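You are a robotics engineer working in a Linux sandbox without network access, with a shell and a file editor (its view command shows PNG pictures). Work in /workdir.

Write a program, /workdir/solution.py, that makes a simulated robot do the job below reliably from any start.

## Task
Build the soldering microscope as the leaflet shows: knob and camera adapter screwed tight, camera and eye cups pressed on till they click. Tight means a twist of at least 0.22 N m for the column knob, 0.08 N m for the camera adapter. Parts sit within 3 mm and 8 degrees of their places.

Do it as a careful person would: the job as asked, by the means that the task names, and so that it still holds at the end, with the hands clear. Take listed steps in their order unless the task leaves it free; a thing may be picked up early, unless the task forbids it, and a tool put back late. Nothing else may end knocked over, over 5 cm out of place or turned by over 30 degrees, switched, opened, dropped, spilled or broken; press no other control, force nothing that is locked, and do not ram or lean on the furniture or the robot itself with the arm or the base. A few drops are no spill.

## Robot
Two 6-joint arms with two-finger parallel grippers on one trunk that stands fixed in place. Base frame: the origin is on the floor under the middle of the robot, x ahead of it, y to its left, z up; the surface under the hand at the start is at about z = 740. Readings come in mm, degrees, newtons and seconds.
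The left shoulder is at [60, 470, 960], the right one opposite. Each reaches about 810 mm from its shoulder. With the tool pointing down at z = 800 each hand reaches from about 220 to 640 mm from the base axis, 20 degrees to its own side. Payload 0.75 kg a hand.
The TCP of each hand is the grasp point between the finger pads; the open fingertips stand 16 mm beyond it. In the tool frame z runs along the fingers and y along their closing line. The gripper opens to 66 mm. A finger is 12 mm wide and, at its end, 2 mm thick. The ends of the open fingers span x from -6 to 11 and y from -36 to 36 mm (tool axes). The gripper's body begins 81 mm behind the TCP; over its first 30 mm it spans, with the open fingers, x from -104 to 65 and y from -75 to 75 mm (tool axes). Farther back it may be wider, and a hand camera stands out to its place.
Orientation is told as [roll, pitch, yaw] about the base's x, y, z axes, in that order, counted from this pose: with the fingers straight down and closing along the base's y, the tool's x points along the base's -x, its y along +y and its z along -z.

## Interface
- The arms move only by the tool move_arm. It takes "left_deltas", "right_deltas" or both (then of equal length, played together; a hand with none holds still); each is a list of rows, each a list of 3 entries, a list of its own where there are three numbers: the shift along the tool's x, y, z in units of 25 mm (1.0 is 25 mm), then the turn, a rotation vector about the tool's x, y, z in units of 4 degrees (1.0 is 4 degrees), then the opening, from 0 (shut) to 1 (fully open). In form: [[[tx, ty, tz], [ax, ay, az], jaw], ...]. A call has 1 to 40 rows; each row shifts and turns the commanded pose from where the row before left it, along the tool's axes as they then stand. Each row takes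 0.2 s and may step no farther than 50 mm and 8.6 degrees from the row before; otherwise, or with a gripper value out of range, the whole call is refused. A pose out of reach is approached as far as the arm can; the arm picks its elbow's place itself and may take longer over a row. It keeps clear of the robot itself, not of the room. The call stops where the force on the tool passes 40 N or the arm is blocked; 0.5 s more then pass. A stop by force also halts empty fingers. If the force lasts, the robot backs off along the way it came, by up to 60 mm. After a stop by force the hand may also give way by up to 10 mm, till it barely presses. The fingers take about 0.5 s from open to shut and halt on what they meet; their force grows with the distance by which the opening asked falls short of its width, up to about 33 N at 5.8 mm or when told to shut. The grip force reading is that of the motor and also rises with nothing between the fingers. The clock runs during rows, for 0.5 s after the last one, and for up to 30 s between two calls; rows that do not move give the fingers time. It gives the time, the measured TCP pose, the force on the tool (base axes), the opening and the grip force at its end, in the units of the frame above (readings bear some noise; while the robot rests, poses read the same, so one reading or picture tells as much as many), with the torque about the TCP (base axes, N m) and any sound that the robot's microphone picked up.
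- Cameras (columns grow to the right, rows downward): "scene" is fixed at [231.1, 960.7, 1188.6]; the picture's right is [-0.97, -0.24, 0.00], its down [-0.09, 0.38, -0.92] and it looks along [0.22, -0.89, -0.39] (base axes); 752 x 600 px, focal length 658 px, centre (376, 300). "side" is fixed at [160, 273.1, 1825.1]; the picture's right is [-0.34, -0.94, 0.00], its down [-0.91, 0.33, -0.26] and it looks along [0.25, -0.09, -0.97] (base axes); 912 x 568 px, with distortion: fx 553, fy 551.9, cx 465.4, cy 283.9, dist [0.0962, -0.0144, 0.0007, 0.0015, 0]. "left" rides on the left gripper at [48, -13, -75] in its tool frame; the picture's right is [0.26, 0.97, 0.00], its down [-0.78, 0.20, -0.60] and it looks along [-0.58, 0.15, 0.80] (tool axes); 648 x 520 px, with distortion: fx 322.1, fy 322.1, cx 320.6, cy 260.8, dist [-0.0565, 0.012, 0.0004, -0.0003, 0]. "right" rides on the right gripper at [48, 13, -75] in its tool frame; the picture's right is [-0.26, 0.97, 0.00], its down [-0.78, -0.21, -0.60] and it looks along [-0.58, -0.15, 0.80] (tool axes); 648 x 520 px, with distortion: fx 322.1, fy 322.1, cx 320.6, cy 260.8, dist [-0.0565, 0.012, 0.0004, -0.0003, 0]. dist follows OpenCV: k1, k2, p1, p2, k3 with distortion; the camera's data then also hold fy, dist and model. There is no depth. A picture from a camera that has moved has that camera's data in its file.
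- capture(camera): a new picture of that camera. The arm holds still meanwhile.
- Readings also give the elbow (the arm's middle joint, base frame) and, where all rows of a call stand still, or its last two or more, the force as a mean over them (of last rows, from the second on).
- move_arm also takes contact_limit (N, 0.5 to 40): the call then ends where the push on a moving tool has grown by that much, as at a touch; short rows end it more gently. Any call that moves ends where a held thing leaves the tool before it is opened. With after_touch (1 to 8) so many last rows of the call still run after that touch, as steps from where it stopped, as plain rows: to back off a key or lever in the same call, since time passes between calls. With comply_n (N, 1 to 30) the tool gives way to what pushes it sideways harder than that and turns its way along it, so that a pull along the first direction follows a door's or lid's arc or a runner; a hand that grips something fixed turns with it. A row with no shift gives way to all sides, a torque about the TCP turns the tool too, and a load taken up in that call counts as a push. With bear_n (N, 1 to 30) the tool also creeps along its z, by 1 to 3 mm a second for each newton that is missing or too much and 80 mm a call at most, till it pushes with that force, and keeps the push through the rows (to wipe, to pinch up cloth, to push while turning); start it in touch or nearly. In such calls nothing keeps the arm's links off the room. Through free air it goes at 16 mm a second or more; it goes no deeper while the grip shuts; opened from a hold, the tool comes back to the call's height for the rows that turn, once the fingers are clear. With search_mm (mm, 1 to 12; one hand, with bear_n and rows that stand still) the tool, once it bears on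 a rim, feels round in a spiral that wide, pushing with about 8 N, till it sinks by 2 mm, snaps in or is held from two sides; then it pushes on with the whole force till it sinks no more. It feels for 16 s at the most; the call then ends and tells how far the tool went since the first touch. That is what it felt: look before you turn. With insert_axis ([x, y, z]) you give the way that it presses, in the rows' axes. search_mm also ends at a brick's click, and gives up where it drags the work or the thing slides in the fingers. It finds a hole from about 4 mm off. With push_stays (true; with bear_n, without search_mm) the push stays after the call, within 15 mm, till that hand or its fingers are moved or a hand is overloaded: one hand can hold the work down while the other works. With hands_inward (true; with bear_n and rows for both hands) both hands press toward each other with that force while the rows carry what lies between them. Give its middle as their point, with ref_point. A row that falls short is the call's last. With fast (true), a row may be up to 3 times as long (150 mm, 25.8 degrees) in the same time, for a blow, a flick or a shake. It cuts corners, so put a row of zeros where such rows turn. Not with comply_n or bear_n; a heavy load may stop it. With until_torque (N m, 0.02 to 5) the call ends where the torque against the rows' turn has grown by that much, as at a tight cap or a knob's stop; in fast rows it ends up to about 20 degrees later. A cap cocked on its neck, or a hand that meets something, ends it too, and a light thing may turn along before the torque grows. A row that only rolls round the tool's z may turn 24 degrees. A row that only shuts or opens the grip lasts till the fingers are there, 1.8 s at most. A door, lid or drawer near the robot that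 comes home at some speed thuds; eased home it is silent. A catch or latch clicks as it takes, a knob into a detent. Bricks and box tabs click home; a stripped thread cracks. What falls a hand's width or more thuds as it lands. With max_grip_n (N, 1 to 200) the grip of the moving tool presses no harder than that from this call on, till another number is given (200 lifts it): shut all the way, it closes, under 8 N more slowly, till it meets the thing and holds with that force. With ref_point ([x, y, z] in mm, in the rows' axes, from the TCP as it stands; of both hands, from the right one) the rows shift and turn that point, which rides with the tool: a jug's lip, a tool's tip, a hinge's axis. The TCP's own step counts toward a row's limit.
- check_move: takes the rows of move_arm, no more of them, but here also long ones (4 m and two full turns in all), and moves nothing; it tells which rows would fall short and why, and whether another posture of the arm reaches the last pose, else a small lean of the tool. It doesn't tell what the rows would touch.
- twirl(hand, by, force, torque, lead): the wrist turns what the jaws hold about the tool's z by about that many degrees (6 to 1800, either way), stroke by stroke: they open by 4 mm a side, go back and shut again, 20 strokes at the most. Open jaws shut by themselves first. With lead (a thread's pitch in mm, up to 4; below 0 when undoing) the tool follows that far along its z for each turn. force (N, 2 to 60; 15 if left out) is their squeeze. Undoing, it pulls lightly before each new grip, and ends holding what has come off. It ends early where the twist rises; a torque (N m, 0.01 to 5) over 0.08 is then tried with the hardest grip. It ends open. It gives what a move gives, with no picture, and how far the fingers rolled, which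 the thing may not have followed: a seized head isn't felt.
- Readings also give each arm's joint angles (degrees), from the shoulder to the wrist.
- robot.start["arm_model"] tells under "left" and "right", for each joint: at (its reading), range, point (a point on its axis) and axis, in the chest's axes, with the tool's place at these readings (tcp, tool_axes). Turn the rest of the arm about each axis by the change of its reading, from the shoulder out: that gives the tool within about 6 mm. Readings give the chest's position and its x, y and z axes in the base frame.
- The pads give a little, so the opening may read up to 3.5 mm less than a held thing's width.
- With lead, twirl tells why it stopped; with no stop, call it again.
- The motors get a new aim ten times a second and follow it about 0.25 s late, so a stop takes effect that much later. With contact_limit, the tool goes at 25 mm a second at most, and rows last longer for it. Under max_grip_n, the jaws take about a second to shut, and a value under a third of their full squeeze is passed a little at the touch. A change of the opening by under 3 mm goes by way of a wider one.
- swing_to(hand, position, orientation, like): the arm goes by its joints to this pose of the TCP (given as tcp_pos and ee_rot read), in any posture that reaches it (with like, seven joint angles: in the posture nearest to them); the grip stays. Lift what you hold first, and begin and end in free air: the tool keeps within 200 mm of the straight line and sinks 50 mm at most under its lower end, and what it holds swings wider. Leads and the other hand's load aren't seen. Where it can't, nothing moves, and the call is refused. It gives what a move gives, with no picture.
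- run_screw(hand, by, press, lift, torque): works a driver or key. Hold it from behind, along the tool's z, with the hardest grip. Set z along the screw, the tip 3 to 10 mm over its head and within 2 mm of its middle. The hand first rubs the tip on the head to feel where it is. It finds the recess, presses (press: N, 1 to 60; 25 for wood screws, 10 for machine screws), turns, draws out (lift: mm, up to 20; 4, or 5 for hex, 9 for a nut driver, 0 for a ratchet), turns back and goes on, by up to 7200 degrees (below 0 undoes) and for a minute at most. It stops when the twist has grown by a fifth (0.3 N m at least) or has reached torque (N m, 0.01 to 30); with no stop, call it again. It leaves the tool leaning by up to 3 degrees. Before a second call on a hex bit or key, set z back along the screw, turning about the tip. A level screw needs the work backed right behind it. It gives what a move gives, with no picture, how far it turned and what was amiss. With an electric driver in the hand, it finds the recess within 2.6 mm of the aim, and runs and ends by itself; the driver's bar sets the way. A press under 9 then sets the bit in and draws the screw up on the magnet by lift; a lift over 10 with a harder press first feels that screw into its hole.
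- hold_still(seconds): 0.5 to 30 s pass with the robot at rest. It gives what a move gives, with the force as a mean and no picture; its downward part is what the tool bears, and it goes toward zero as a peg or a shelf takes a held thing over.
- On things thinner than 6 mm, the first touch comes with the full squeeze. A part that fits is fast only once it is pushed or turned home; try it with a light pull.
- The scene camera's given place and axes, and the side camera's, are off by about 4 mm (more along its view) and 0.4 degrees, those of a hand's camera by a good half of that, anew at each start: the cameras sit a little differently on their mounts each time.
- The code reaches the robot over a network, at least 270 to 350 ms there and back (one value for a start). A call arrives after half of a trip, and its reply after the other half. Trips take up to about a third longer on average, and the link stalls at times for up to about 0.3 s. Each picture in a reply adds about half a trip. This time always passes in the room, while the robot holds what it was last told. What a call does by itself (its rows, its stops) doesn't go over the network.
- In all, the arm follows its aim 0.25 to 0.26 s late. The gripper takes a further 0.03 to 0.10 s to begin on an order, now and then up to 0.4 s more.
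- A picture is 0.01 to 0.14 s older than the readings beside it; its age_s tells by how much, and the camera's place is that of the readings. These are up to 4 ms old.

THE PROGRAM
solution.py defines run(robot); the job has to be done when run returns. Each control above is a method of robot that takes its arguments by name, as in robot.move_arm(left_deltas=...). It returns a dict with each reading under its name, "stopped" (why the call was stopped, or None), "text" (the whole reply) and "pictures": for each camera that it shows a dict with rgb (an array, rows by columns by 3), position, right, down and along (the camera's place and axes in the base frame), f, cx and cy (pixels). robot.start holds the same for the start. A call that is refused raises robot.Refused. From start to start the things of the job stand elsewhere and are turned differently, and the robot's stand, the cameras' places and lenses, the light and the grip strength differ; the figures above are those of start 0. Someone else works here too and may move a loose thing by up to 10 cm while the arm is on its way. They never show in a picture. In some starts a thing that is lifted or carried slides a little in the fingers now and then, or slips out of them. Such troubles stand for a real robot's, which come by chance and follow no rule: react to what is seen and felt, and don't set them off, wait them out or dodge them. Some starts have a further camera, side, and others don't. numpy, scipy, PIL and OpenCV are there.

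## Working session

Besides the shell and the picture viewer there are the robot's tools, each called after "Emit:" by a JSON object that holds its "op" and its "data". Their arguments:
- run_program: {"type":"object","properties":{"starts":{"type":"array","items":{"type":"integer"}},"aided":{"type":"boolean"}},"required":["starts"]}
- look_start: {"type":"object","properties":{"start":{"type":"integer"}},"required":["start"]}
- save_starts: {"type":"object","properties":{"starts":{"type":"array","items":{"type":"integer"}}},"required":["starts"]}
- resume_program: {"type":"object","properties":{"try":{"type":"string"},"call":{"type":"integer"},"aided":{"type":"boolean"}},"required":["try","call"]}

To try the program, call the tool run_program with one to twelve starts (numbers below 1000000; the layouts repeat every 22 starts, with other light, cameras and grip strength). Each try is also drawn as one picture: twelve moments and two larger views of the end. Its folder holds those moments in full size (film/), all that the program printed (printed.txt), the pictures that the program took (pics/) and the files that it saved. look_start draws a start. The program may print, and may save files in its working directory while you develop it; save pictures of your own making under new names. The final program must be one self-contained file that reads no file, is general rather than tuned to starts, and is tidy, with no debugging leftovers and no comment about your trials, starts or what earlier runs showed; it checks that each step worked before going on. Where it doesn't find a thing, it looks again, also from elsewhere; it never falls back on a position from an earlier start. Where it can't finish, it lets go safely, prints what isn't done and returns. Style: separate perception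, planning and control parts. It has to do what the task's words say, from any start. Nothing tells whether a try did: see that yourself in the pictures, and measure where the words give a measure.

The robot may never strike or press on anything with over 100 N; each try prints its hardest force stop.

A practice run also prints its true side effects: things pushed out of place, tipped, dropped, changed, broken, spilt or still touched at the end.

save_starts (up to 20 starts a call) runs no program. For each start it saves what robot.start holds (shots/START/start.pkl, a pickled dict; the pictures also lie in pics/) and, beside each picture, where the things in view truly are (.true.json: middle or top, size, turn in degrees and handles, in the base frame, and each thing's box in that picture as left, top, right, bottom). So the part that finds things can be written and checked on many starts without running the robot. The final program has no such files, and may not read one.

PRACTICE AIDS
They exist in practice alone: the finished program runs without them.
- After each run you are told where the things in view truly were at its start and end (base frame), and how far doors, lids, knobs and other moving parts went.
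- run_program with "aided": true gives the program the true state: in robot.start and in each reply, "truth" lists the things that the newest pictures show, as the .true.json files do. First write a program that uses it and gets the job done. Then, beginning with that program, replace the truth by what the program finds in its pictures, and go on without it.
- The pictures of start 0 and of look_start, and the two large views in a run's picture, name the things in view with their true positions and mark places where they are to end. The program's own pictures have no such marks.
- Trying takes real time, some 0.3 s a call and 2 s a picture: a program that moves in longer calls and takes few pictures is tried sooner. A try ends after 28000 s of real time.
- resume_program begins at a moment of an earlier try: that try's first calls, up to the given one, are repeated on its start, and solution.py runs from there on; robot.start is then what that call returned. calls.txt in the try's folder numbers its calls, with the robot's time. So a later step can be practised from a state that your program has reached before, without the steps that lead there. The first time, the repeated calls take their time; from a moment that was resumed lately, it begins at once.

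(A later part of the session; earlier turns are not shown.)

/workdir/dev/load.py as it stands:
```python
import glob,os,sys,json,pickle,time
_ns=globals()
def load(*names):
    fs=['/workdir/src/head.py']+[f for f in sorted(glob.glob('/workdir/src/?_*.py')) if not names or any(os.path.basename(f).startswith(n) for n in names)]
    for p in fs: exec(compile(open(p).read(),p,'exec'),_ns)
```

```bash
cd /workdir; cat src/b_models.py; cat solution.py; cat dev/c.py dev/state.py
```

```text
# ======================================================================================
# Models: the kit, the robot's hand and the known world (mm; a part's z is its axis)
# ======================================================================================

MIRROR = (math.nan,) * 3
BLACK, WHITE, GREEN, WOOD = (62, 62, 68), (228, 228, 228), (79, 150, 127), (175, 169, 156)
BLUE, YELLOW, RED, BRASS = (50, 125, 215), (205, 160, 40), (200, 75, 65), (170, 140, 50)
BROWN, GLASS, NAVY = (100, 75, 50), (45, 47, 55), (55, 70, 130)
TABLE_Z, MAT_X, MAT_Y, MAT_TOP = 740.0, (-163.0, 157.0), 400.0, 9.0
BENCH_X, BENCH_Y, BASE_X, BASE_Y = (-208.0, 590.0), 595.0, (-87.5, 131.3), 84.3
BASE_TOP, COLUMN_X, WASHER_PROPS = 27.2, 98.0, 7.0


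def disc(r, z, colour, x=0.0):
    return tube(r, z, z + 0.05, colour, at=(x, 0, 0))


class Kind:
    """A kind of thing: its shape, the turn after which it looks alike, and whether it fits upside down too."""

    def __init__(self, name, pieces, period=0.0, reversible=False):
        self.name, self.solid, self.period, self.reversible = name, Solid.of(pieces), period, reversible
        self.skin = self.solid.skin(5.0)
        self.middle = (self.skin.min(0) + self.skin.max(0)) / 2
        self.radius = float(np.linalg.norm(self.skin - self.middle, axis=1).max())
        a, b, c = self.solid.sizes.T
        volumes = np.where(self.solid.is_box, 4 * a * b, math.pi * (a * a - b * b)) * c
        self.centre, self.weight = volumes @ self.solid.frames[:, :3, 3] / volumes.sum(), 2e-5 * volumes.sum()

    @property
    def is_round(self):
        return self.period == 0

    def rests(self):
        """The rotations in which the thing rests on a level surface, the upright one first."""
        points, downs = self.solid.skin(2.0) - self.centre, [-UP]
        hull = ConvexHull(points)
        points, facets = points[hull.vertices], hull.equations
        ring = np.array([rot_z(turn) @ rot_y(9) @ UP for turn in range(0, 360, 30)])
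        for facet in facets[np.argsort(-facets[:, 3])]:
            down = facet[:3]
            if (points @ swing(UP, down) @ ring.T).max(0).min() > -facet[3] + (-0.1 if self.is_round else 0.2):
                if self.is_round:
                    down = np.array([math.hypot(*down[:2]), 0, down[2]])
                down = -np.abs(down) if self.reversible else down
                if min(angle_between(down, other) for other in downs) > 35:
                    downs.append(down)
        return [np.eye(3)] + [swing(down, -UP) for down in downs[1:]]


def stand_pieces():
    outline, column = (BASE_X, (-BASE_Y, BASE_Y)), (COLUMN_X, 0, 0)
    pieces = slab(*outline, (MAT_TOP, 23), 17.6, BLACK) + slab(*outline, (23, BASE_TOP), 17.6, WHITE)
    pieces += box((-28.5, 28.5), (-50.5, 50.5), (BASE_TOP - 0.1, BASE_TOP + 0.02), BLACK)
    for side in (1, -1):
        pieces += tube(4, BASE_TOP, BASE_TOP + 14, MIRROR, at=(0, 69 * side, 0))
        pieces += tube(2.5, BASE_TOP, BASE_TOP + 8, MIRROR, at=(42, 34 * side, 0))
    pieces += tube(24, BASE_TOP, 33.7, BLACK, at=column) + tube(17, 33.7, 119.4, MIRROR, at=column)
    return pieces + tube(12, 119.4, 212, MIRROR, at=column) + tube(4, 212, 220, MIRROR, at=column)


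def focus_arm_pieces():
    pieces = tube(36.9, 0.9, 17.6, WHITE, 25.3) + tube(20.9, 0, 44, WHITE, 12.7, at=(COLUMN_X, 0, 0))
    pieces += box((44.2, 81.4), (-18.7, 18.7), (3, 39), WHITE) + box((28, 50), (-15.9, 15.9), (2, 17.2), WHITE)
    for roll in (90, -90):
        pieces += tube(16.8, 27, 43.8, BLACK, at=(63.2, 0, 21.6), turn=rot_x(roll))
    return pieces


def head_pieces():
    pieces = slab((-31.8, 26.2), (-52, 52), (8.9, 31.9), 10.3, WHITE) + tube(18, 0, 8.9, MIRROR)
    pieces += tube(11.5, 31.9, 36.6, MIRROR, at=(9.2, 0, 0))
    for side in (1, -1):
        pieces += tube(14.8, -8, 29.3, BLACK, 11.7, at=(-19.5, 33 * side, 31.9), turn=rot_y(-30))
    return pieces


MAT = Kind("mat", slab(MAT_X, (-MAT_Y, MAT_Y), (0, MAT_TOP), 8, BROWN, GREEN), period=360)
STAND = Kind("stand", stand_pieces(), period=360)
LEAFLET = Kind("leaflet", box((0, 4), (-212, 212), (0, 305), WHITE, turn=rot_y(30))
               + box((0, 180), (-212, 212), (-4, -1), WHITE), period=360)
PLATE = Kind("stage plate", box((-28, 28), (-50, 50), (0, 9), BLUE), period=180, reversible=True)
CLIP = Kind("stage clip", tube(7, 0, 10, MIRROR, 3) + tube(8, 10, 17, MIRROR) + box((-46, -4), (-4.4, 4.4), (5.5, 6.8), MIRROR), period=360)
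LAMP = Kind("spot lamp", tube(12.8, 0, 15.5, BLACK, 4.6) + tube(8.8, 15.5, 46, YELLOW)
            + tube(10, -14, 14, YELLOW, at=(3.4, 0, 50.2), turn=rot_y(118)), period=360)
RING_LIGHT = Kind("ring light", tube(42, 1, 15.7, BLACK, 23.9) + tube(19.8, 0, 24, BLACK, 12.7, at=(COLUMN_X, 0, 0))
                  + box((36, 83), (-13.7, 13.7), (1, 11.7), BLACK) + disc(4.5, 11.7, RED, 61), period=360)
LENS = Kind("guard lens", tube(22.3, 0, 10.3, BLACK) + tube(27.8, 10.3, 19, RED) + disc(20.8, 19, GLASS)
            + disc(9.4, 19.05, NAVY))
SLEEVE = Kind("spacer sleeve", tube(17.8, 0, 22, BRASS, 13), reversible=True)
FOCUS_ARM = Kind("focus arm", focus_arm_pieces(), period=360)
WASHER = Kind("column washer", tube(18.7, 0, 4, BLACK, 13.1), reversible=True)
KNOB = Kind("column knob", tube(17.7, 0, 11, BLACK) + tube(19.8, 11, 24, BLACK))
ZOOM = Kind("zoom body", tube(24.3, 0, 32.2, BLACK) + tube(28.9, 32.2, 69.6, WHITE) + tube(19.7, 69.6, 78, MIRROR)
            + disc(14.9, 78, GLASS))
HEAD = Kind("prism head", head_pieces(), period=360)
ADAPTER = Kind("camera adapter", tube(15.8, 0, 8, MIRROR, 12.2) + tube(15.8, 8, 31.9, MIRROR) + disc(12.2, 7.9, GLASS)
               + tube(11.5, 31.9, 38, BLACK) + disc(3.5, 38, NAVY))
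CAMERA = Kind("camera", tube(16.5, 0, 7.7, BLACK, 12.2) + disc(12.2, 7.6, BLACK) + tube(21.8, 7.7, 32.8, BLUE))
EYEPIECE = Kind("eyepiece", tube(11.3, 0, 22.5, MIRROR) + tube(15, 22.5, 43.8, BLACK) + tube(15.05, 31, 33, YELLOW, 14)
                + tube(11.7, 43.8, 49, BLACK) + disc(4.4, 49, NAVY))
CUP = Kind("eye cup", tube(17, 0, 13, BLACK, 12.2), reversible=True)
KIT = (PLATE, CLIP, CLIP, LAMP, LAMP, RING_LIGHT, LENS, SLEEVE, FOCUS_ARM, WASHER, KNOB, ZOOM, HEAD, ADAPTER,
       CAMERA, EYEPIECE, EYEPIECE, CUP, CUP)
TABLE = Solid.of(box((190, 1300), (-1200, 1200), (TABLE_Z - 40, TABLE_Z), WOOD))
TRUNK = Solid.of(box((-300, 195), (-610, 610), (760, 836), BLACK) + tube(60, 836, 990, BLACK, at=(60, 470, 0))
                 + tube(60, 836, 990, BLACK, at=(60, -470, 0)))


def corners(x, y, z):
    return np.array(list(itertools.product(x, y, z)), float)


def hull_points(vertices, spacing):
    """Points spread over the convex hull of some vertices, the vertices included."""
    points = []
    for a, b, c in vertices[ConvexHull(vertices).simplices]:
        count = math.ceil(2 * max(norm(a - b), norm(b - c), norm(c - a)) / spacing)
        points += [a + (b - a) * i / count + (c - a) * j / count for i in range(count + 1) for j in range(count + 1 - i)]
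    points = np.array(points)
    return np.r_[vertices, points[np.unique(np.round(points / spacing), axis=0, return_index=True)[1]]]


FULL_OPENING = 66.0
TIP_FRONT, TIP_BACK = np.array([8.38, 0.55, 17.5]), np.array([-1.59, 0.13, 16.46])
BACK_EDGE, FRONT_EDGE = np.array([-23.06, 5.91, -45.0]), np.array([16.91, 19.07, -25.0])
FINGER_HULLS = (
    np.array([TIP_FRONT, TIP_BACK, (8.4, 2, 15.5), (-1.6, 2, 15), (-25, 6, -50), (-25, 25, -50), (19, 5, -34),
              (19, 23, -34), (-22, 7, -58), (-22, 25, -58), (19, 7, -58), (19, 25, -58)]),
    np.array([(x, y, z) for y in (6, 26.5) for x, z in ((18, -34), (28, -43), (31, -49), (30, -56), (24, -62), (0, -58))]),
    corners((-17, 24), (7, 33), (-98, -59)))
BODY_BOXES = (((-30, 31), (-75, 75), (-104, -96)), ((-28, 28), (-31, 31), (-145, -104)),
              ((-106, -28), (-23, 23), (-142, -97)), ((30, 66), (-24, 24), (-96, -72)))
FINGER_SKIN = np.concatenate([hull_points(h, s) for h, s in zip(FINGER_HULLS, (5.0, 10.0, 14.0))])
BODY_SKIN = np.concatenate([hull_points(corners(*spans), 16.0) for spans in BODY_BOXES])
FINGER_PLANES = [np.unique(ConvexHull(h).equations.round(5), axis=0) for h in FINGER_HULLS]
LINK_RADIUS = 38.0


def both_fingers(points, opening):
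    """Points of the finger on the +y side, given from its pad, for both fingers in the tool frame."""
    points = points + [0, opening / 2, 0]
    return np.r_[points, points * [1, -1, 1]]


def finger_blockers(tool, opening):
    """The fingers as convex bodies, each a set of planes in the base frame."""
    bodies = []
    for planes, side in itertools.product(FINGER_PLANES, (1, -1)):
        normals = (planes[:, :3] * [1, side, 1]) @ tool[:3, :3].T
        bodies.append(np.c_[normals, planes[:, 3] - planes[:, 1] * opening / 2 - normals @ tool[:3, 3]])
    return bodies


def link_points(hand, q):
    """Points along the axes of the upper arm, the forearm and the wrist."""
    T, joints, _ = chain(hand, q)
    root, elbow, wrist = joints[1:4]
    spans = ((root, elbow, np.linspace(0.6, 1, 4)), (elbow, wrist, np.linspace(0.1, 1, 10)), (wrist, T[:3, 3], [0.15, 0.3]))
    return np.concatenate([a + np.outer(shares, b - a) for a, b, shares in spans])


def arm_solid(hand, q, tool, opening):
    """An arm at the joint angles q with its hand at a pose; the first two pieces enclose the fingers."""
    _, elbow, wrist = chain(hand, q)[1][1:4]
    reach = opening / 2 + 33
    fingers = ((-25, 31), (-reach, reach), (-98, -30)), ((-14, 17), (10 - reach, reach - 10), (-30, 18))
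    hand_ = [box(*spans, BLACK) for spans in fingers + BODY_BOXES]
    links = [tube(LINK_RADIUS, -LINK_RADIUS, norm(b - a) + past, BLACK, at=a, turn=swing(UP, b - a))
             for a, b, past in ((shoulder(hand), elbow, LINK_RADIUS), (elbow, wrist, LINK_RADIUS), (wrist, apply(tool, -140 * UP), 0))]
    return Solid.union([Solid.of(sum(hand_, [])).placed(tool), Solid.of(sum(links, []))])


def nominal_mount(hand):
    """Pose of a hand's camera in the tool frame, by design."""
    s = SIDE[hand]
    u, _, vt = np.linalg.svd(np.array([[0.256 * s, 0.9667, 0], [-0.7757, 0.2053 * s, -0.5968],
                                       [-0.5769, 0.153 * s, 0.8024]]).T)
    return pose((47.7, -12.7 * s, -75.0), u @ vt)


def spread(shift, turn):
    """Covariance of a twist from the standard deviations of its shifts and turns."""
    return np.diag(np.r_[np.broadcast_to(shift, 3), np.broadcast_to(turn, 3)] ** 2.0 + 1e-8)


def moved_cov(cov, frame, point):
    """The covariance of a twist in a frame, as that of a twist about a point in base axes."""
    change = np.kron(np.eye(2), frame[:3, :3])
    change[:3, 3:] = np.radians(np.cross(frame[:3, :3].T, point - frame[:3, 3])).T
    return change @ cov @ change.T


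def ground_height(x, y):
    """Height of the bench, the mat or the stand's base at places in the mat's frame."""
    on_mat = (x > MAT_X[0]) & (x < MAT_X[1]) & (np.abs(y) < MAT_Y)
    return np.where((x > BASE_X[0]) & (x < BASE_X[1]) & (np.abs(y) < BASE_Y), BASE_TOP, MAT_TOP * on_mat)


class Thing:
    """A thing in the room; cov is that of a twist about its middle, None if its pose is certain."""

    def __init__(self, kind, where=None, cov=None):
        self.kind, self.pose, self.cov = kind, where, cov
        self.seated = False

    @property
    def solid(self):
        return self.kind.solid.placed(self.pose)

    @property
    def middle(self):
        return apply(self.pose, self.kind.middle)

    def nudge(self, twist):
        self.pose = shifted(turned_about(self.pose, self.middle, rot_vec(twist[3:])), twist[:3])


class World:
    """What is known about the table and the things on it."""

    def __init__(self):
        self.mat, self.stand, self.leaflet = Thing(MAT), Thing(STAND), Thing(LEAFLET)
        self.parts = [Thing(kind) for kind in KIT]
        self.clutter = []

    def things(self):
        return [t for t in [self.mat, self.stand, self.leaflet] + self.parts if t.pose is not None]

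    def solids(self, without=()):
        return [TABLE, TRUNK] + [t.solid for t in self.things() if t not in without]

    def obstacles(self, without=()):
        return Solid.union(self.solids(without) + self.clutter)
import sys; sys.path.insert(0,'/workdir/dev')
from c import *
with_overlays()
def run(robot):
    w=Workshop(Rec(robot)); w.locate_stand(); w.take_stock(); checkpoint(w,'stock')
    for i,step in enumerate(w.steps):
        try: w.do(step); checkpoint(w,f'{i}done')
        except Setback as e: note('SETBACK',e); break
import os; os.environ['OMP_NUM_THREADS']='1'; os.environ['OPENBLAS_NUM_THREADS']='1'
import sys; sys.path.insert(0,'/workdir/dev')
import load as L; L.load(); globals().update({k:v for k,v in L._ns.items() if not k.startswith('_')})
from rec import *
from mont import mont
cv2.setNumThreads(1)
np.set_printoptions(precision=2,suppress=True,linewidth=200)
def TT(r,h):
    a,b,c=r[h+'_ee_rot']; return pose(r[h+'_tcp_pos'],rot_z(c)@rot_y(b)@rot_x(a)@TOOL_DOWN)
def fmt(a,w=6,p=2): return ''.join(f'{x:{w}.{p}f}' for x in a)
import json
def truth(s):
    seen={}
    for f in sorted(glob.glob(f'/workdir/shots/{s%22}/pics/*.true.json')):
        for t in json.load(open(f))['things']: seen[(t['name'],tuple(t['centre']))]=t
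    return list(seen.values())
def kind_of(n): return [k for k in KIT if k.name in n and not(k is CAMERA)][0]
import state
def note(*a):
    out=[]; th=None
    for x in a:
        if isinstance(x,Thing): th=x
        elif isinstance(x,Fit): out.append('['+' | '.join(('%d/%d '%tuple(x.tally([th],[v])) if th else '')+'bg %d/%d'%tuple(x.tally([t for t in x.things if t is not th],[v])) for v in x.views)+']')
        elif isinstance(x,np.ndarray): out.append('('+' '.join(f'{v:.1f}' for v in x.ravel())+')')
        elif isinstance(x,float): out.append(f'{x:.1f}')
        else: out.append(str(x))
    r=Rec.current
    open('notes.txt','a').write((f'{r.base+len(r.log)-1} ' if r else '')+' '.join(out)+'\n')
def checkpoint(ws,name,extra=None):
    ws.extra=extra; state.save(ws,name)
L._ns.update(note=note,checkpoint=checkpoint)
def overlay(w,view,things,name):
    im=view.image[...,::-1].copy()
    for t in things:
        if t.pose is not None and view.inside(view.project(apply(t.pose,t.kind.skin))).any():
            e=Edges(view,t.solid,w.solids([t]),6,300)
            for u in e.uv: cv2.circle(im,(int(u[0]*4),int(u[1]*4)),3,(0,255,255) if t.kind in(MAT,STAND) else (255,0,255),-1,cv2.LINE_AA,shift=2)
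    os.makedirs('ov',exist_ok=True); cv2.imwrite(f'ov/{name}.jpg',im)
def with_overlays():
    old=Workshop.interpret
    def new(self,shots,things=()):
        fit=old(self,shots,things)
        if len(fit.things)>2:
            for k,v in enumerate(fit.views): overlay(self.world,v,fit.things,self.robot.base+len(self.robot.log)-len(shots)+k)
        return fit
    Workshop.interpret=new
def resume(robot,run,name):
    base=dict(l.split() for l in open(f'/workdir/runs/{run}/states.txt'))[name]; open('base.txt','w').write(base+' '+run)
    return state.restore(f'/workdir/runs/{run}/state_{name}.pk',Rec(robot,int(base)))
# dev-only: checkpoints of the Workshop for resume_program
import pickle,load as L
import sys,types
def kinds(): return {v.name:v for v in L._ns.values() if isinstance(v,L._ns['Kind'])}
class P(pickle.Pickler):
    def persistent_id(s,o):
        if isinstance(o,L._ns['Kind']): return o.name
        if type(o).__name__ in('Rec','Replay'): return 'robot'
def save(ws,name):
    n=getattr(ws.robot,'base',0)+len(ws.robot.log)-1
    with open(f'state_{name}.pk','wb') as f: P(f).dump(ws)
    open('states.txt','a').write(f'{name} {n}\n')
def restore(path,robot):
    K=kinds()
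    class U(pickle.Unpickler):
        def persistent_load(s,i): return robot if i=='robot' else K[i]
    return U(open(path,'rb')).load()
```

```bash
cd /workdir; cat src/c_vision.py
```

```text
# ======================================================================================
# Perception: pictures, edges and pose fitting
# ======================================================================================


def sample(image, uv):
    """Bilinear values of an image at pixel places of any shape."""
    flat = np.asarray(uv, np.float32).reshape(-1, 2)
    padded = np.concatenate([flat, np.zeros((-len(flat) % 256, 2), np.float32)]).reshape(-1, 256, 2)
    values = cv2.remap(image, padded, None, cv2.INTER_LINEAR, borderMode=cv2.BORDER_REPLICATE)
    return values.reshape(-1, *image.shape[2:])[:len(flat)].reshape(uv.shape[:-1] + image.shape[2:]).astype(np.float32)


class View:
    """A picture with its lens, its camera's pose and the convex bodies that block its sight."""

    def __init__(self, picture):
        self.image = np.ascontiguousarray(picture["rgb"], np.uint8)
        self.focal = np.array([picture["f"], picture.get("fy") or picture["f"]], float)
        self.centre = np.array([picture["cx"], picture["cy"]], float)
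        self.dist = np.array(picture["dist"] if picture.get("dist") is not None else np.zeros(5), float)
        u, _, vt = np.linalg.svd(np.array([picture["right"], picture["down"], picture["along"]], float).T)
        self.pose = pose(picture["position"], u @ vt)
        self.size = np.array(self.image.shape[1::-1])
        self.cov = spread(4.0, 0.4)
        self.blockers = []
        self.gain = np.ones(3)

    @property
    def eye(self):
        return self.pose[:3, 3]

    def nudge(self, twist):
        self.pose = nudged(self.pose, twist)

    def project(self, points):
        p = (np.asarray(points, float) - self.eye) @ self.pose[:3, :3]
        flat = np.clip(p[..., :2] / np.maximum(p[..., 2:], 1.0), -2, 2)
        x, y = flat[..., 0], flat[..., 1]
        k1, k2, p1, p2 = self.dist[:4]
        r2 = x * x + y * y
        grow = 1 + k1 * np.minimum(r2, 2.5) + k2 * np.minimum(r2, 2.5) ** 2
        uv = np.stack([x * grow + 2 * p1 * x * y + p2 * (r2 + 2 * x * x),
                       y * grow + p1 * (r2 + 2 * y * y) + 2 * p2 * x * y], -1) * self.focal + self.centre
        return np.where(p[..., 2:] > 10, uv, -1e4)

    def rays(self, uv):
        lens = np.array([[self.focal[0], 0, self.centre[0]], [0, self.focal[1], self.centre[1]], [0, 0, 1]])
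        flat = cv2.undistortPoints(np.asarray(uv, float).reshape(-1, 1, 2), lens, self.dist).reshape(-1, 2)
        return unit(np.c_[flat, np.ones(len(flat))]) @ self.pose[:3, :3].T

    def on_level(self, uv, z):
        rays = self.rays(uv)
        return self.eye + rays * ((z - self.eye[2]) / np.minimum(rays[:, 2:], -1e-3))

    def inside(self, uv, margin=4):
        return ((uv > margin) & (uv < self.size - 1 - margin)).all(-1)

    def pixel_size(self, point):
        """Millimetres that a pixel spans at a point."""
        return max(float((point - self.eye) @ self.pose[:3, 2]), 20.0) / self.focal[0]

    def blocked_depth(self, rays):
        """Depth at which each ray enters one of the blocking bodies, given as planes in the camera's frame."""
        depth, rays = np.full(len(rays), np.inf), (rays @ self.pose[:3, :3]).T.astype(np.float32)
        for planes in self.blockers:
            slope = planes[:, :3].astype(np.float32) @ rays + np.float32(1e-9)
            t = -planes[:, 3:].astype(np.float32) / slope
            enter, leave = (t * (slope < 0)).max(0), np.where(slope > 0, t, np.float32(1e9)).min(0)
            depth = np.where((enter < leave) & (enter > 0), np.minimum(depth, enter), depth)
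        return depth

    def shade(self, scene, rays):
        """Expected depth, piece, normal and colour along rays; mirrors and the unknown are NaN."""
        depth, piece, normal = scene.cast(self.eye, rays)
        on_top = np.einsum("ni,ni->n", normal, scene.frames[piece, :3, 2]) > 0.9
        colour = np.where(on_top[:, None], scene.tops[piece], scene.sides[piece])
        colour = colour * (0.64 + 0.36 * np.clip(normal[:, 2:], -0.5, 1)) * self.gain
        colour[piece < 0] = np.nan
        return depth, piece, normal, colour


class Edges:
    """Points on the visible edges of a solid in a view, with the contrast expected across them."""

    def __init__(self, view, solid, others, step=4.0, limit=260):
        sizes = np.linalg.norm(solid.frames[:, :3, 3] - view.eye, axis=1) / view.focal[0]
        piece, place, tangent = solid.outline(view.eye, np.maximum(step * sizes, 1.0))
        points = solid.points_at(piece, place)
        uv = view.project(points)
        keep = np.nonzero(view.inside(uv))[0]
        piece, place, points, uv = piece[keep], place[keep], points[keep], uv[keep]
        contour = ~solid.is_box[piece] & (tangent[keep, 2] == 1)
        tangent = np.einsum("nij,nj->ni", solid.frames[piece, :3, :3], tangent[keep])
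        sight = points - view.eye
        depth = np.linalg.norm(sight, axis=1)
        across = np.cross(unit(sight), tangent)
        clear = np.linalg.norm(across, axis=1) > 0.2
        across = unit(across)
        pixel = (depth / view.focal[0])[:, None]
        scene = Solid.union([solid] + list(others))
        rays = unit(np.concatenate([sight + across * pixel * k for k in (-0.1, 0.1, -1.6, 1.6)]))
        hit, which, normal, colour = (a.reshape(4, len(points), *a.shape[1:]) for a in view.shade(scene, rays))
        own = (which[:2] >= 0) & (which[:2] < len(solid)) & (hit[:2] < depth + 4 * np.sqrt(pixel[:, 0]))
        jump = np.abs(np.minimum(hit[0], 1e5) - np.minimum(hit[1], 1e5)) > 1.5
        crease = np.einsum("ni,ni->n", normal[0], normal[1]) < 0.8
        painted = np.nan_to_num(np.abs(colour[0] - colour[1]).sum(1)) > 30
        painted |= np.isnan(colour[0, :, 0]) != np.isnan(colour[1, :, 0])
        in_sight = (hit[:2] > depth - 1.2) | (contour & (which[:2] == piece))
        clear &= own.any(0) & in_sight.all(0) & (jump | crease | painted)
        clear &= hit[2:].min(0) > depth - 25
        for k in (-3.0, 3.0):
            clear &= view.blocked_depth(unit(sight + across * pixel * k)) > depth + 1.0
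        contrast = colour[3] - colour[2]
        clear &= ~(np.linalg.norm(contrast, axis=1) < 7)
        keep = np.nonzero(clear)[0]
        keep = keep[np.unique(np.round(uv[keep] / 1.5), axis=0, return_index=True)[1]]
        keep = np.sort(keep)[np.linspace(0, len(keep) - 1, min(limit, len(keep))).astype(int)]
        self.piece, self.place = piece[keep], place[keep]
        self.set_points(view, points[keep], tangent[keep], across[keep], np.nan_to_num(contrast[keep]))

    def set_points(self, view, points, tangent, across, contrast):
        self.points, self.uv, self.contrast = points, view.project(points), contrast
        self.sure = np.linalg.norm(contrast, axis=1) > 55
        self.normal = unit(view.project(points + 0.2 * tangent) - self.uv)[:, ::-1] * [1, -1]
        self.normal *= np.sign((self.normal * (view.project(points + 0.2 * across) - self.uv)).sum(1))[:, None]

    def __len__(self):
        return len(self.points)

    def response(self, gradient):
        """How well gradients (points, places, colour) answer to the expected contrast."""
        length = np.linalg.norm(gradient, axis=2)
        along = np.einsum("npc,nc->np", gradient, unit(self.contrast))
        return np.where(self.sure[:, None], np.maximum(1.5 * along - 0.5 * length, 0), 0.8 * length)

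    def match(self, view, reach):
        """Offset (pixels) along each normal of the best edge in reach, its weight, and its brighter side."""
        steps = np.arange(-math.ceil(reach) - 2, math.ceil(reach) + 2.1, 0.5)
        line = self.uv[:, None] + self.normal[:, None] * steps[:, None]
        run = (self.normal[:, ::-1] * [1, -1])[:, None]
        profile = sum(sample(view.image, line + k * run) for k in (-1, 0, 1)) / 3
        gradient = profile[:, 3:] - profile[:, :-3]
        steps = (steps[3:] + steps[:-3]) / 2
        response = self.response(gradient)
        middle = response[:, 1:-1]
        peak = (middle >= response[:, :-2]) & (middle > response[:, 2:])
        strength = middle / (middle + 14.0)
        score = peak * strength ** 2 * np.exp(-0.5 * (steps[1:-1] / reach) ** 2)
        rows, best = np.arange(len(self)), score.argmax(1)
        before, top, after = (response[rows, best + k] for k in range(3))
        offset = steps[best + 1] + 0.25 * (before - after) / np.minimum(before - 2 * top + after, -1e-6)
        weight = np.where((score[rows, best] > 0) & (top > 5), strength[rows, best], 0.0)
        return offset, weight, np.sign(gradient[rows, best + 1].sum(1))

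    def best_shift(self, view, reach, rolls=(0.0,)):
        """Score, shift of the picture (pixels) and roll about the edges' middle that match best."""
        step = max(1.0, reach / 14)
        image = cv2.GaussianBlur(view.image, (0, 0), 0.6 * step)
        axis = np.arange(-reach, reach + 0.1, step)
        shifts = np.stack(np.meshgrid(axis, axis), -1).reshape(-1, 2)
        middle, best = self.uv.mean(0), (-1.0, shifts[0], 0.0)
        for roll in rolls:
            turn = rot_z(roll)[:2, :2]
            places = ((self.uv - middle) @ turn.T + middle)[:, None] + shifts
            across = (self.normal @ turn.T * step)[:, None]
            response = self.response(sample(image, places + across) - sample(image, places - across))
            score = (response / (response + 35.0) * view.inside(places, 1)).mean(0)
            score *= 1 - 0.12 * (shifts ** 2).sum(1) / reach ** 2
            best = max(best, (score.max(), shifts[score.argmax()], roll), key=lambda entry: entry[0])
        return best

    def gradient(self, view):
        """Change of each point's place across its edge (pixels) with its place in space."""
        moved = view.project(self.points[:, None] + 0.05 * np.eye(3))
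        return np.einsum("nkc,nc->nk", moved - self.uv[:, None], self.normal) / 0.05


def twist_rows(gradient, points, origin):
    """Change of the edges' places with a twist about origin."""
    return np.c_[gradient, np.radians(np.cross(points - origin, gradient))]


class JoinedEdges(Edges):
    """An even choice of points from several sets of edges."""

    def __init__(self, sets, limit=220):
        total = sum(len(edges) for edges in sets)
        keep = np.linspace(0, total - 1, min(limit, total)).astype(int)
        for name in ("points", "uv", "normal", "contrast", "sure"):
            setattr(self, name, np.concatenate([getattr(edges, name) for edges in sets])[keep])


class FingerEdges(Edges):
    """The straight contours of the hand's own fingers, for a view whose pose is in the tool frame."""

    def __init__(self, view, opening):
        lines = ((TIP_FRONT, TIP_BACK, np.linspace(0.2, 0.8, 8)), (TIP_BACK, BACK_EDGE, np.linspace(0.04, 1, 30)),
                 (TIP_FRONT, FRONT_EDGE, np.linspace(0.05, 0.9, 24)))
        points = both_fingers(np.concatenate([a + np.outer(run, b - a) for a, b, run in lines]), opening)
        tangent = both_fingers(np.concatenate([np.tile(unit(b - a), (len(run), 1)) for a, b, run in lines]), 0)
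        inside = both_fingers(np.tile([4.0, 2.0, 5.0], (len(points) // 2, 1)), opening)
        self.set_points(view, points, tangent, unit(points - inside), np.full(points.shape, 100.0))


def robust_step(rows, offsets, weights, scales, information, pull):
    """Least squares that discounts far offsets, with a prior given as information and its pull."""
    step = np.zeros(len(pull))
    for share in (1.0, 0.7, 0.5):
        weighted = rows * (weights / (1 + ((offsets - rows @ step) / (share * scales)) ** 2) ** 2)[:, None]
        total = information + rows.T @ weighted
        step = np.linalg.solve(total, pull + weighted.T @ offsets)
    return step, total


def fit_mount(hand, sights):
    """Pose of a hand's camera in the tool frame, from (view, opening) pairs that show its fingers."""
    mount, information = nominal_mount(hand), np.linalg.inv(spread(2.5, 0.25))
    for reach in (0, 12, 8, 5, 3, 2, 2):
        blocks = []
        for view, opening in sights:
            kept, view.pose = view.pose, mount
            edges = FingerEdges(view, opening)
            if reach:
                offset, weight, _ = edges.match(view, reach)
            else:
                offset, weight = edges.normal @ edges.best_shift(view, 26)[1], 0.01
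            rows = -twist_rows(edges.gradient(view), edges.points, view.eye)
            blocks.append((rows, offset, weight * view.inside(edges.uv)))
            view.pose = kept
        pull = information @ twist_between(mount, nominal_mount(hand))
        rows, offsets, weights = (np.concatenate(column) for column in zip(*blocks))
        mount = nudged(mount, robust_step(rows, offsets, weights, reach or 60, information, pull)[0])
    return mount


class Fit:
    """Adjusts cameras and uncertain things till the things' edges lie on those of the pictures.

    A carried thing rides with the first view's camera.
    """

    def __init__(self, views, things, world, carried=None):
        self.views, self.things, self.world, self.carried = views, things, world, carried
        self.movers = [m for m in list(views) + list(things) if m.cov is not None]
        count = 6 * len(self.movers)
        self.prior, self.moved = np.eye(count + len(views)) / 0.2 ** 2, np.zeros(count + len(views))
        for mover in self.movers:
            self.prior[self.slot(mover), self.slot(mover)] = np.linalg.inv(mover.cov)
        self.cov = np.linalg.inv(self.prior)
        self.tallies = []

    def slot(self, mover):
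        index = 6 * self.movers.index(mover)
        return slice(index, index + 6)

    def cov_of(self, mover):
        return self.cov[self.slot(mover), self.slot(mover)]

    def sightings(self):
        """For each thing in each view: its edges and their change with the unknowns."""
        found = []
        for thing in self.things:
            solid, others = thing.solid, self.world.solids(without=[thing])
            for view in self.views:
                if view.inside(view.project(apply(thing.pose, thing.kind.skin[::5]))).any():
                    edges = Edges(view, solid, others)
                    if len(edges) > 8:
                        gradient, rows = edges.gradient(view), np.zeros((len(edges), len(self.moved)))
                        if view.cov is not None:
                            rows[:, self.slot(view)] = -twist_rows(gradient, edges.points, view.eye)
                        if thing is self.carried:
                            rows[:, self.slot(self.views[0])] += twist_rows(gradient, edges.points, self.views[0].eye)
                        if thing.cov is not None:
                            rows[:, self.slot(thing)] = twist_rows(gradient, edges.points, thing.middle)
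                        found.append((view, thing, edges, rows))
        return found

    def doubt(self, rows):
        """How far (pixels) edges may lie from where they are expected."""
        return 3.5 * math.sqrt(np.einsum("ni,ij,nj->n", rows, self.cov, rows).mean())

    def solve(self, blocks):
        rows, offsets, weights, scales = (np.concatenate([np.broadcast_to(b[k], b[0].shape[:1 + (k == 0)]) for b in blocks])
                                          for k in range(4))
        step, information = robust_step(rows, offsets, weights, scales, self.prior, -self.prior @ self.moved)
        self.cov = np.linalg.inv(information)
        self.moved[:6 * len(self.movers)] += step[:6 * len(self.movers)]
        for mover in reversed(self.movers):
            before = mover.pose
            mover.nudge(step[self.slot(mover)])
            if self.carried is not None and mover is self.views[0]:
                self.carried.pose = mover.pose @ inverse(before) @ self.carried.pose
        return step

    def shift_roughly(self, groups):
        """Moves each group of sightings of one view as a whole to where it matches best."""
        blocks = []
        for group in groups:
            view, rows = group[0][0], np.concatenate([entry[3] for entry in group])
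            reach = min(self.doubt(rows), 60.0)
            if reach > 4:
                rolls = np.arange(-6, 6.1, 2) if reach > 25 and group[0][1].cov is None else (0.0,)
                chosen = JoinedEdges([entry[2] for entry in group])
                _, shift, roll = chosen.best_shift(view, reach, rolls)
                edges = JoinedEdges([entry[2] for entry in group], len(rows))
                motion = (edges.uv - chosen.uv.mean(0)) @ (rot_z(roll)[:2, :2].T - np.eye(2)) + shift
                blocks.append((rows, (edges.normal * motion).sum(1), 4 / len(rows) / max(1.5, reach / 12) ** 2, 1e3))
        if blocks:
            self.solve(blocks)
        return bool(blocks)

    def run(self, rough=True):
        found = self.sightings()
        if rough:
            groups = [[s for s in found if s[0] is view and s[1].cov is None] for view in self.views]
            if self.shift_roughly([group for group in groups if group]):
                found = self.sightings()
            if self.shift_roughly([[s] for s in found if s[1].cov is not None]):
                found = self.sightings()
        reaches = {(view, thing): min(self.doubt(rows) + 1, 12.0) for view, thing, _, rows in found}
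        for round_ in range(7):
            if not found:
                break
            blocks = []
            for view, thing, edges, rows in found:
                reach = max(reaches.get((view, thing), 2.0) * 0.65 ** round_, 2.0)
                offset, weight, brighter = edges.match(view, reach)
                rows[:, 6 * len(self.movers) + self.views.index(view)] = -brighter
                noise = math.hypot(0.5, 0.12 / view.pixel_size(thing.middle))
                blocks.append((rows, offset, weight * min(1.0, 70 / len(edges)) / noise ** 2, reach))
            step = self.solve(blocks)
            change = max(np.abs(block[0] @ step).mean() for block in blocks)
            if round_ == 6 or (round_ > 0 and change < 0.35 and max(block[3] for block in blocks) < 3):
                self.judge(found, blocks, step)
                break
            found = self.sightings()
        return self

    def judge(self, found, blocks, step):
        for (view, thing, _, _), (rows, offset, weight, _) in zip(found, blocks):
            close = np.abs(offset - rows @ step) < max(1.0, 0.45 / view.pixel_size(thing.middle))
            self.tallies.append((view, thing, (close & (weight > 0)).sum(), len(offset)))

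    def tally(self, things, views=None):
        """How many edge points of some things were found in some views, and how many were expected."""
        counts = [entry[2:] for entry in self.tallies if entry[1] in things and entry[0] in (views or self.views)]
        return np.sum(counts + [(0, 0)], 0)

    def support(self, thing, views=None):
        """The share of a thing's edge points that were found."""
        found, expected = self.tally([thing], views)
        return found / max(expected, 1)


class Hold:
    """A thing between the fingers: its pose in the tool frame as last seen, and as it came to rest there."""

    FIRM, SLIPPED = spread((0.9, 0.4, 0.9), (0.8, 1.5, 0.8)), spread((4, 0.6, 4), (2.5, 5, 2.5))

    def __init__(self, thing, place, contact):
        self.thing, self.place, self.rest, self.contact = thing, place, place, contact
        self.is_seen = True

    def follow(self, view, tool, world):
        """Finds the thing anew, which may have slid or turned about the closing line, and readies it for a fit."""
        thing, grip, kept, trials = self.thing, tool @ pose(self.contact), view.cov, []
        view.cov = None
        for pivot in (None, 0, 9, -9, 18, -18, 28, -28, 40, -40):
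            thing.pose = tool @ self.rest if pivot is None else turned_about(tool @ self.place, grip[:3, 3], rot_vec(pivot * grip[:3, 1]))
            thing.cov = moved_cov(self.FIRM if pivot is None else self.SLIPPED, grip, thing.middle)
            found, expected = Fit([view], [thing], world).run().tally([thing])
            trials.append((found / (expected + 4) - 0.09 * (pivot is not None), pivot is not None, thing.pose))
            if trials[-1][0] > (0.8 if pivot is None else 0.6) or (pivot == 0 and trials[0][0] > 0.66):
                break
        support, has_slipped, where = max(trials, key=lambda trial: trial[0])
        self.is_seen = support > 0.4
        if self.is_seen and has_slipped:
            self.rest = inverse(tool) @ where
        thing.pose = tool @ self.rest
        view.cov, thing.cov = kept, moved_cov(self.FIRM, grip, thing.middle)


class Calibration:
    """Running estimate of how an arm's true tool pose differs from the one that its motors read.

    The unknowns: shift and tilt of the arm's foot, an offset for each joint, the sag of four joints under
    the arm's weight, an offset of the tool, and a rest that holds only near the latest picture.
    """

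    DEVIATIONS = np.r_[12, 12, 5, 0.15, 0.15, 1.2, 1.2, 1.2, 2.5, 2.5, 2.5, 1, 1, 0.7, 0.7, [0.3] * 3, [0.15] * 3,
                       [0.5] * 3, [0.12] * 3]
    SHIFT, TILT, OFFSET, SAG, TOOL, REST = (slice(a, b) for a, b in ((0, 3), (3, 5), (5, 11), (11, 15), (15, 21), (21, 27)))

    def __init__(self, hand):
        self.hand, self.mount = hand, nominal_mount(hand)
        self.value, self.cov = np.zeros(len(self.DEVIATIONS)), np.diag(self.DEVIATIONS ** 2)
        self.latest = pose()

    def loads(self, q):
        """Gravity's torque on the joints that sag, each as a share of its greatest."""
        T, points, axes = chain(self.hand, q)
        hand = apply(T, (-10, 0, -115))
        fore = (points[2] + points[3]) / 2
        levers = np.array([(hand + fore + points[2]) / 3, (hand + fore) / 2, hand, hand]) - points[1:5]
        return (axes[1:5, 1] * levers[:, 0] - axes[1:5, 0] * levers[:, 1]) / [480, 270, 85, 85]

    def nearness(self, T):
        gap = twist_between(self.latest, T)
        return math.exp(-(norm(gap[:3]) / 200) ** 2 - (norm(gap[3:]) / 30) ** 2)

    def foot(self):
        root = shoulder(self.hand)
        return shifted(turned_about(pose(), root, rot_vec(np.r_[self.value[self.TILT], 0])), self.value[self.SHIFT])

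    def true_joints(self, q):
        q = q + self.value[self.OFFSET]
        q[1:5] += self.value[self.SAG] * self.loads(q)
        return q

    def tool(self, q):
        """True tool pose at the joint readings q."""
        T = self.foot() @ forward(self.hand, self.true_joints(q)) @ nudged(pose(), self.value[self.TOOL])
        return nudged(T, self.value[self.REST] * self.nearness(T))

    def joints(self, T):
        """Joint readings at which the tool truly has the pose T; None if it is out of reach."""
        T = nudged(T, -self.value[self.REST] * self.nearness(T))
        q = joints_for(self.hand, inverse(self.foot()) @ T @ inverse(nudged(pose(), self.value[self.TOOL])))
        if np.isnan(q).any():
            return None
        q[1:5] -= self.value[self.SAG] * self.loads(q)
        return q - self.value[self.OFFSET]

    def rough_joints(self, poses):
        """The same for many poses, to a degree or so; NaN where they are out of reach."""
        return joints_for(self.hand, inverse(self.foot()) @ poses) - self.value[self.OFFSET]

    def place(self, view, q):
        """Gives a picture taken at q its camera's expected pose, and returns how that depends on the unknowns."""
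        share, rest = self.nearness(self.tool(q)), self.REST
        self.latest = self.tool(q)
        self.value[rest] *= share
        self.cov[rest] *= share
        self.cov[:, rest] *= share
        self.cov[rest, rest] += np.diag(self.DEVIATIONS[rest] ** 2) * (1.01 - share ** 2)
        T = self.tool(q)
        view.pose = T @ self.mount
        _, points, axes = chain(self.hand, self.true_joints(q))

        def shifts(directions):
            return np.c_[directions, 0 * directions]

        def turns(directions, through):
            return np.c_[np.radians(np.cross(directions, view.eye - through)), directions]

        joints, own, base = turns(axes, points), T[:3, :3].T, np.eye(3)
        change = np.r_[shifts(base), turns(base[:2], points[0]), joints, joints[1:5] * self.loads(q)[:, None],
                       shifts(own), turns(own, T[:3, 3]), shifts(base), turns(base, T[:3, 3])].T
        view.cov = change @ self.cov @ change.T
        return change

    def learn(self, change, twist, prior, posterior):
        """Takes in that a fit moved the camera by a twist and narrowed its covariance."""
        gain = self.cov @ change.T @ np.linalg.inv(prior)
        self.value += gain @ twist
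        self.cov -= gain @ (prior - posterior) @ gain.T
```

```bash
cd /workdir; for s in 34 35; do echo "#### $s"; cut -c1-170 runs/020_start$s/notes.txt | tail -42; done
```

```text
#### 34
80 in [182/185 bg 193/209 | 98/103 bg 240/273] (-0.1 0.3 -3.6) h 0.9 (-0.4 -0.1 0.0) F (0.1 0.0 4.3) 
81 pressed (0.5 -0.9 -4.0) h 0.5 (0.3 0.0 -0.0) F (1.6 2.1 9.5) 
83 look [182/185 bg 192/210 | 100/105 bg 236/273] (0.4 -0.7 -3.7) h 0.8 (0.3 -0.0 -0.0) F (1.6 2.1 9.5) 
88 left [182/183 bg 259/260 | 136/139 bg 246/276] (0.1 -0.5 -4.2) h 0.3 (-0.0 -0.1 -0.0) F (4.9 -6.6 -2.4) 
88 == stage clip left True 30.0
91 far [77/87 bg 11/11]
93 first (1.5 -0.6 1.6 0.0 -0.6 -0.1)
94 near [111/153 bg 6/10]
95 in (0.3 -0.3 0.1 -0.2 -0.1 0.1)
96 shut 16 15.1
98 held [158/194 bg 18/22] (-0.5 0.0 -0.7 0.1 -0.6 -0.0)
100 above [154/197 bg 309/319] (1.6 3.5 30.5) h 38.5 (1.4 -0.6 0.2) F (-5.5 7.9 1.0) 
102 hover (-0.4 0.9 14.2) h 22.2 (0.3 0.1 0.2) F (0.9 -1.0 1.4) 
104 look [149/194 bg 303/319 | 42/80 bg 344/375] (-0.6 0.6 13.9) h 21.9 (0.4 0.4 -0.4) F (0.9 -1.0 1.4) 
105 hover (0.8 0.4 3.9) h 11.9 (-0.0 -0.3 0.1) F (0.8 -0.7 2.0) 
107 look [159/199 bg 319/341 | 64/80 bg 346/384] (0.2 0.5 4.0) h 12.0 (-1.6 0.2 0.1) F (0.8 -0.7 2.0) 
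108 try (0.0 -0.0) (-0.2 0.4 -6.6) h 1.4 (0.1 0.0 0.1) F (-1.6 0.7 1.4) 
110 in [164/194 bg 322/350 | 38/76 bg 347/381] (0.1 0.4 -6.6) h 1.4 (1.5 -0.1 -0.1) F (-1.6 0.7 1.4) 
111 pressed (-0.1 0.4 -8.6) h -0.6 (0.5 0.2 0.1) F (2.7 -5.7 3.7) 
113 look [126/183 bg 317/345 | 40/66 bg 336/371] (-0.1 0.4 -8.4) h -0.4 (1.4 -0.2 0.0) F (2.7 -5.7 3.7) 
118 left [109/147 bg 336/361 | 63/90 bg 365/396] (0.2 -0.1 -8.7) h -0.7 (1.0 0.6 -0.0) F (6.0 -7.8 -2.9) 
118 == stage clip left True 20.0
121 far [48/67 bg 22/24]
123 first (0.8 0.0 0.0 -0.1 0.2 0.0)
124 near [85/101 bg 18/33]
125 in (-0.4 -0.2 -0.6 0.2 -0.1 0.0)
126 shut 16 14.8
128 held [60/67 bg 32/40] (-8.1 1.7 9.6 -0.8 -10.8 2.0)
131 above [56/72 bg 262/306] (2.7 4.2 30.5) h 38.5 (2.8 -3.1 1.2) F (-5.3 7.2 0.9) 
133 hover (-0.3 3.2 13.0) h 21.0 (0.4 0.2 -0.0) F (0.0 0.4 0.7) 
135 look [56/75 bg 279/294 | 28/58 bg 401/452] (0.5 3.3 13.5) h 21.5 (0.2 1.0 -0.4) F (0.0 0.4 0.7) 
136 hover (-1.3 1.8 2.0) h 10.0 (0.3 0.5 0.2) F (-4.0 4.7 1.8) 
138 look [61/74 bg 287/294 | 20/60 bg 376/441] (-2.8 1.0 -1.7) h 6.3 (-1.0 3.5 -0.4) F (-4.0 4.7 1.8) 
139 try (0.0 -0.0) (1.2 -2.4 -2.8) h 5.2 (-0.4 -0.4 -0.0) F (-0.1 -1.3 2.3) 
141 in [59/75 bg 295/298 | 27/62 bg 388/444] (1.4 -2.0 -1.9) h 6.1 (0.2 -1.1 0.2) F (-0.1 -1.3 2.3) 
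142 slid (-1.8 2.7 -11.6) h -3.6 (0.6 0.3 -0.3) F (2.0 -5.2 -2.4) 
143 pressed (-0.6 -0.1 -11.4) h -3.4 (0.0 0.2 0.3) F (-3.7 7.0 1.7) 
145 look [38/42 bg 291/300 | 9/22 bg 390/445] (0.1 -0.4 -12.3) h -4.3 (-0.5 -2.3 0.3) F (-3.7 7.0 1.7) 
150 left [37/58 bg 326/339 | 24/36 bg 399/453] (-0.6 3.1 -8.1) h -0.1 (2.5 -4.7 0.8) F (5.0 -7.6 -3.5) 
150 == spot lamp right True 40.0
153 far [45/68 bg 188/238]
153 SETBACK the right arm finds no free way
#### 35
101 look [155/195 bg 205/246 | 79/82 bg 258/274] (0.4 -0.6 -3.7) h 0.8 (0.2 0.3 -0.1) F (-10.8 9.8 9.3) 
106 left [181/188 bg 260/306 | 133/134 bg 253/280] (0.2 -0.6 -4.2) h 0.3 (0.1 0.0 -0.2) F (9.7 -9.0 -2.9) 
106 == stage clip right True 20.0
109 far [53/70 bg 232/236]
111 first (-1.9 -0.4 -6.2 -0.5 0.4 0.1)
112 near [60/75 bg 23/25]
113 in (0.2 1.5 2.2 0.4 -0.2 0.3)
114 in (2.2 0.7 3.4 0.5 -0.0 0.0)
115 in (0.5 0.3 1.5 -0.0 -0.2 -0.2)
116 shut 16 14.7
118 held [36/45 bg 53/54] (-0.7 -0.5 1.1 0.3 -1.5 -0.1)
120 above [44/46 bg 282/298] (-2.4 2.5 28.1) h 36.1 (-0.2 0.5 1.0) F (6.7 7.1 -2.5) 
122 hover (-0.5 -0.5 17.0) h 25.0 (0.1 0.0 -0.3) F (-0.3 -0.4 0.8) 
124 look [43/43 bg 292/304 | 22/60 bg 319/378] (-1.4 3.2 -1.7) h 6.3 (3.2 2.8 -0.1) F (-0.3 -0.4 0.8) 
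125 hover (0.0 0.0 5.4) h 13.4 (0.1 -0.4 -0.1) F (1.0 1.2 1.9) 
127 look [41/42 bg 296/305 | 12/62 bg 316/382] (-0.0 0.3 4.5) h 12.5 (0.5 0.0 -0.0) F (1.0 1.2 1.9) 
128 try (0.0 -0.0) (0.1 -2.0 -7.4) h 0.6 (-0.4 0.3 -0.1) F (-2.6 -2.8 2.1) 
130 in [42/45 bg 300/306 | 15/61 bg 322/381] (-0.7 -1.9 -5.5) h 2.5 (0.0 2.5 0.5) F (-2.6 -2.8 2.1) 
131 pressed (-2.9 -2.8 -14.8) h -6.8 (-0.1 0.8 -0.5) F (2.0 1.9 0.6) 
133 look [32/33 bg 305/310 | 11/18 bg 314/379] (-2.6 -3.3 -13.1) h -5.1 (-0.8 -1.3 -1.2) F (2.0 1.9 0.6) 
138 left [14/27 bg 338/346 | 11/16 bg 330/385] (-6.1 -2.7 -14.5) h -6.5 (-0.5 -1.7 -1.1) F (1.3 0.3 -3.8) 
138 == stage clip right True 50.0
141 far [75/86 bg 177/181]
143 first (1.1 -0.4 -3.1 -0.6 -0.0 0.1)
144 near [156/170 bg 22/22]
145 in (-0.2 -0.2 0.2 -0.0 0.2 -0.2)
146 shut 16 14.7
148 held [179/198 bg 30/32] (-0.7 -0.0 -0.5 0.2 -0.4 -0.3)
150 above [180/197 bg 314/346] (-1.3 1.5 35.0) h 43.0 (1.7 -0.1 -0.5) F (0.3 -1.0 1.9) 
152 hover (0.3 2.0 15.7) h 23.7 (0.4 -0.4 0.5) F (1.3 0.1 2.7) 
154 look [177/201 bg 323/358 | 44/79 bg 320/349] (0.5 2.3 15.3) h 23.3 (0.6 -0.3 0.7) F (1.3 0.1 2.7) 
155 hover (0.1 -1.1 3.7) h 11.7 (-0.3 0.2 0.1) F (-1.7 -0.6 1.9) 
157 look [178/198 bg 354/375 | 48/71 bg 323/352] (0.1 -1.0 3.3) h 11.3 (0.6 0.3 0.0) F (-1.7 -0.6 1.9) 
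158 try (0.0 -0.0) (0.6 0.6 -1.5) h 6.5 (0.2 -0.3 -0.3) F (-4.5 -4.0 6.8) 
159 try (0.0 0.0) (-0.3 -0.1 -5.3) h 2.7 (-0.4 0.1 -0.1) F (0.2 -1.5 2.7) 
161 in [168/192 bg 334/359 | 41/69 bg 290/324] (-0.3 -0.2 -5.2) h 2.8 (-0.3 0.2 -0.3) F (0.2 -1.5 2.7) 
162 pressed (0.9 0.5 -8.8) h -0.8 (0.2 -0.2 0.1) F (-6.0 -4.3 11.4) 
164 look [165/194 bg 324/352 | 38/68 bg 277/314] (1.0 0.2 -7.8) h 0.2 (-0.8 -0.9 -0.3) F (-6.0 -4.3 11.4) 
169 left [137/154 bg 376/404 | 68/92 bg 326/370] (0.5 0.3 -8.6) h -0.6 (-0.1 0.2 -0.4) F (4.6 3.8 -4.1) 
169 == spot lamp right True 40.0
172 far [49/71 bg 267/269]
172 SETBACK the right arm finds no free way
```

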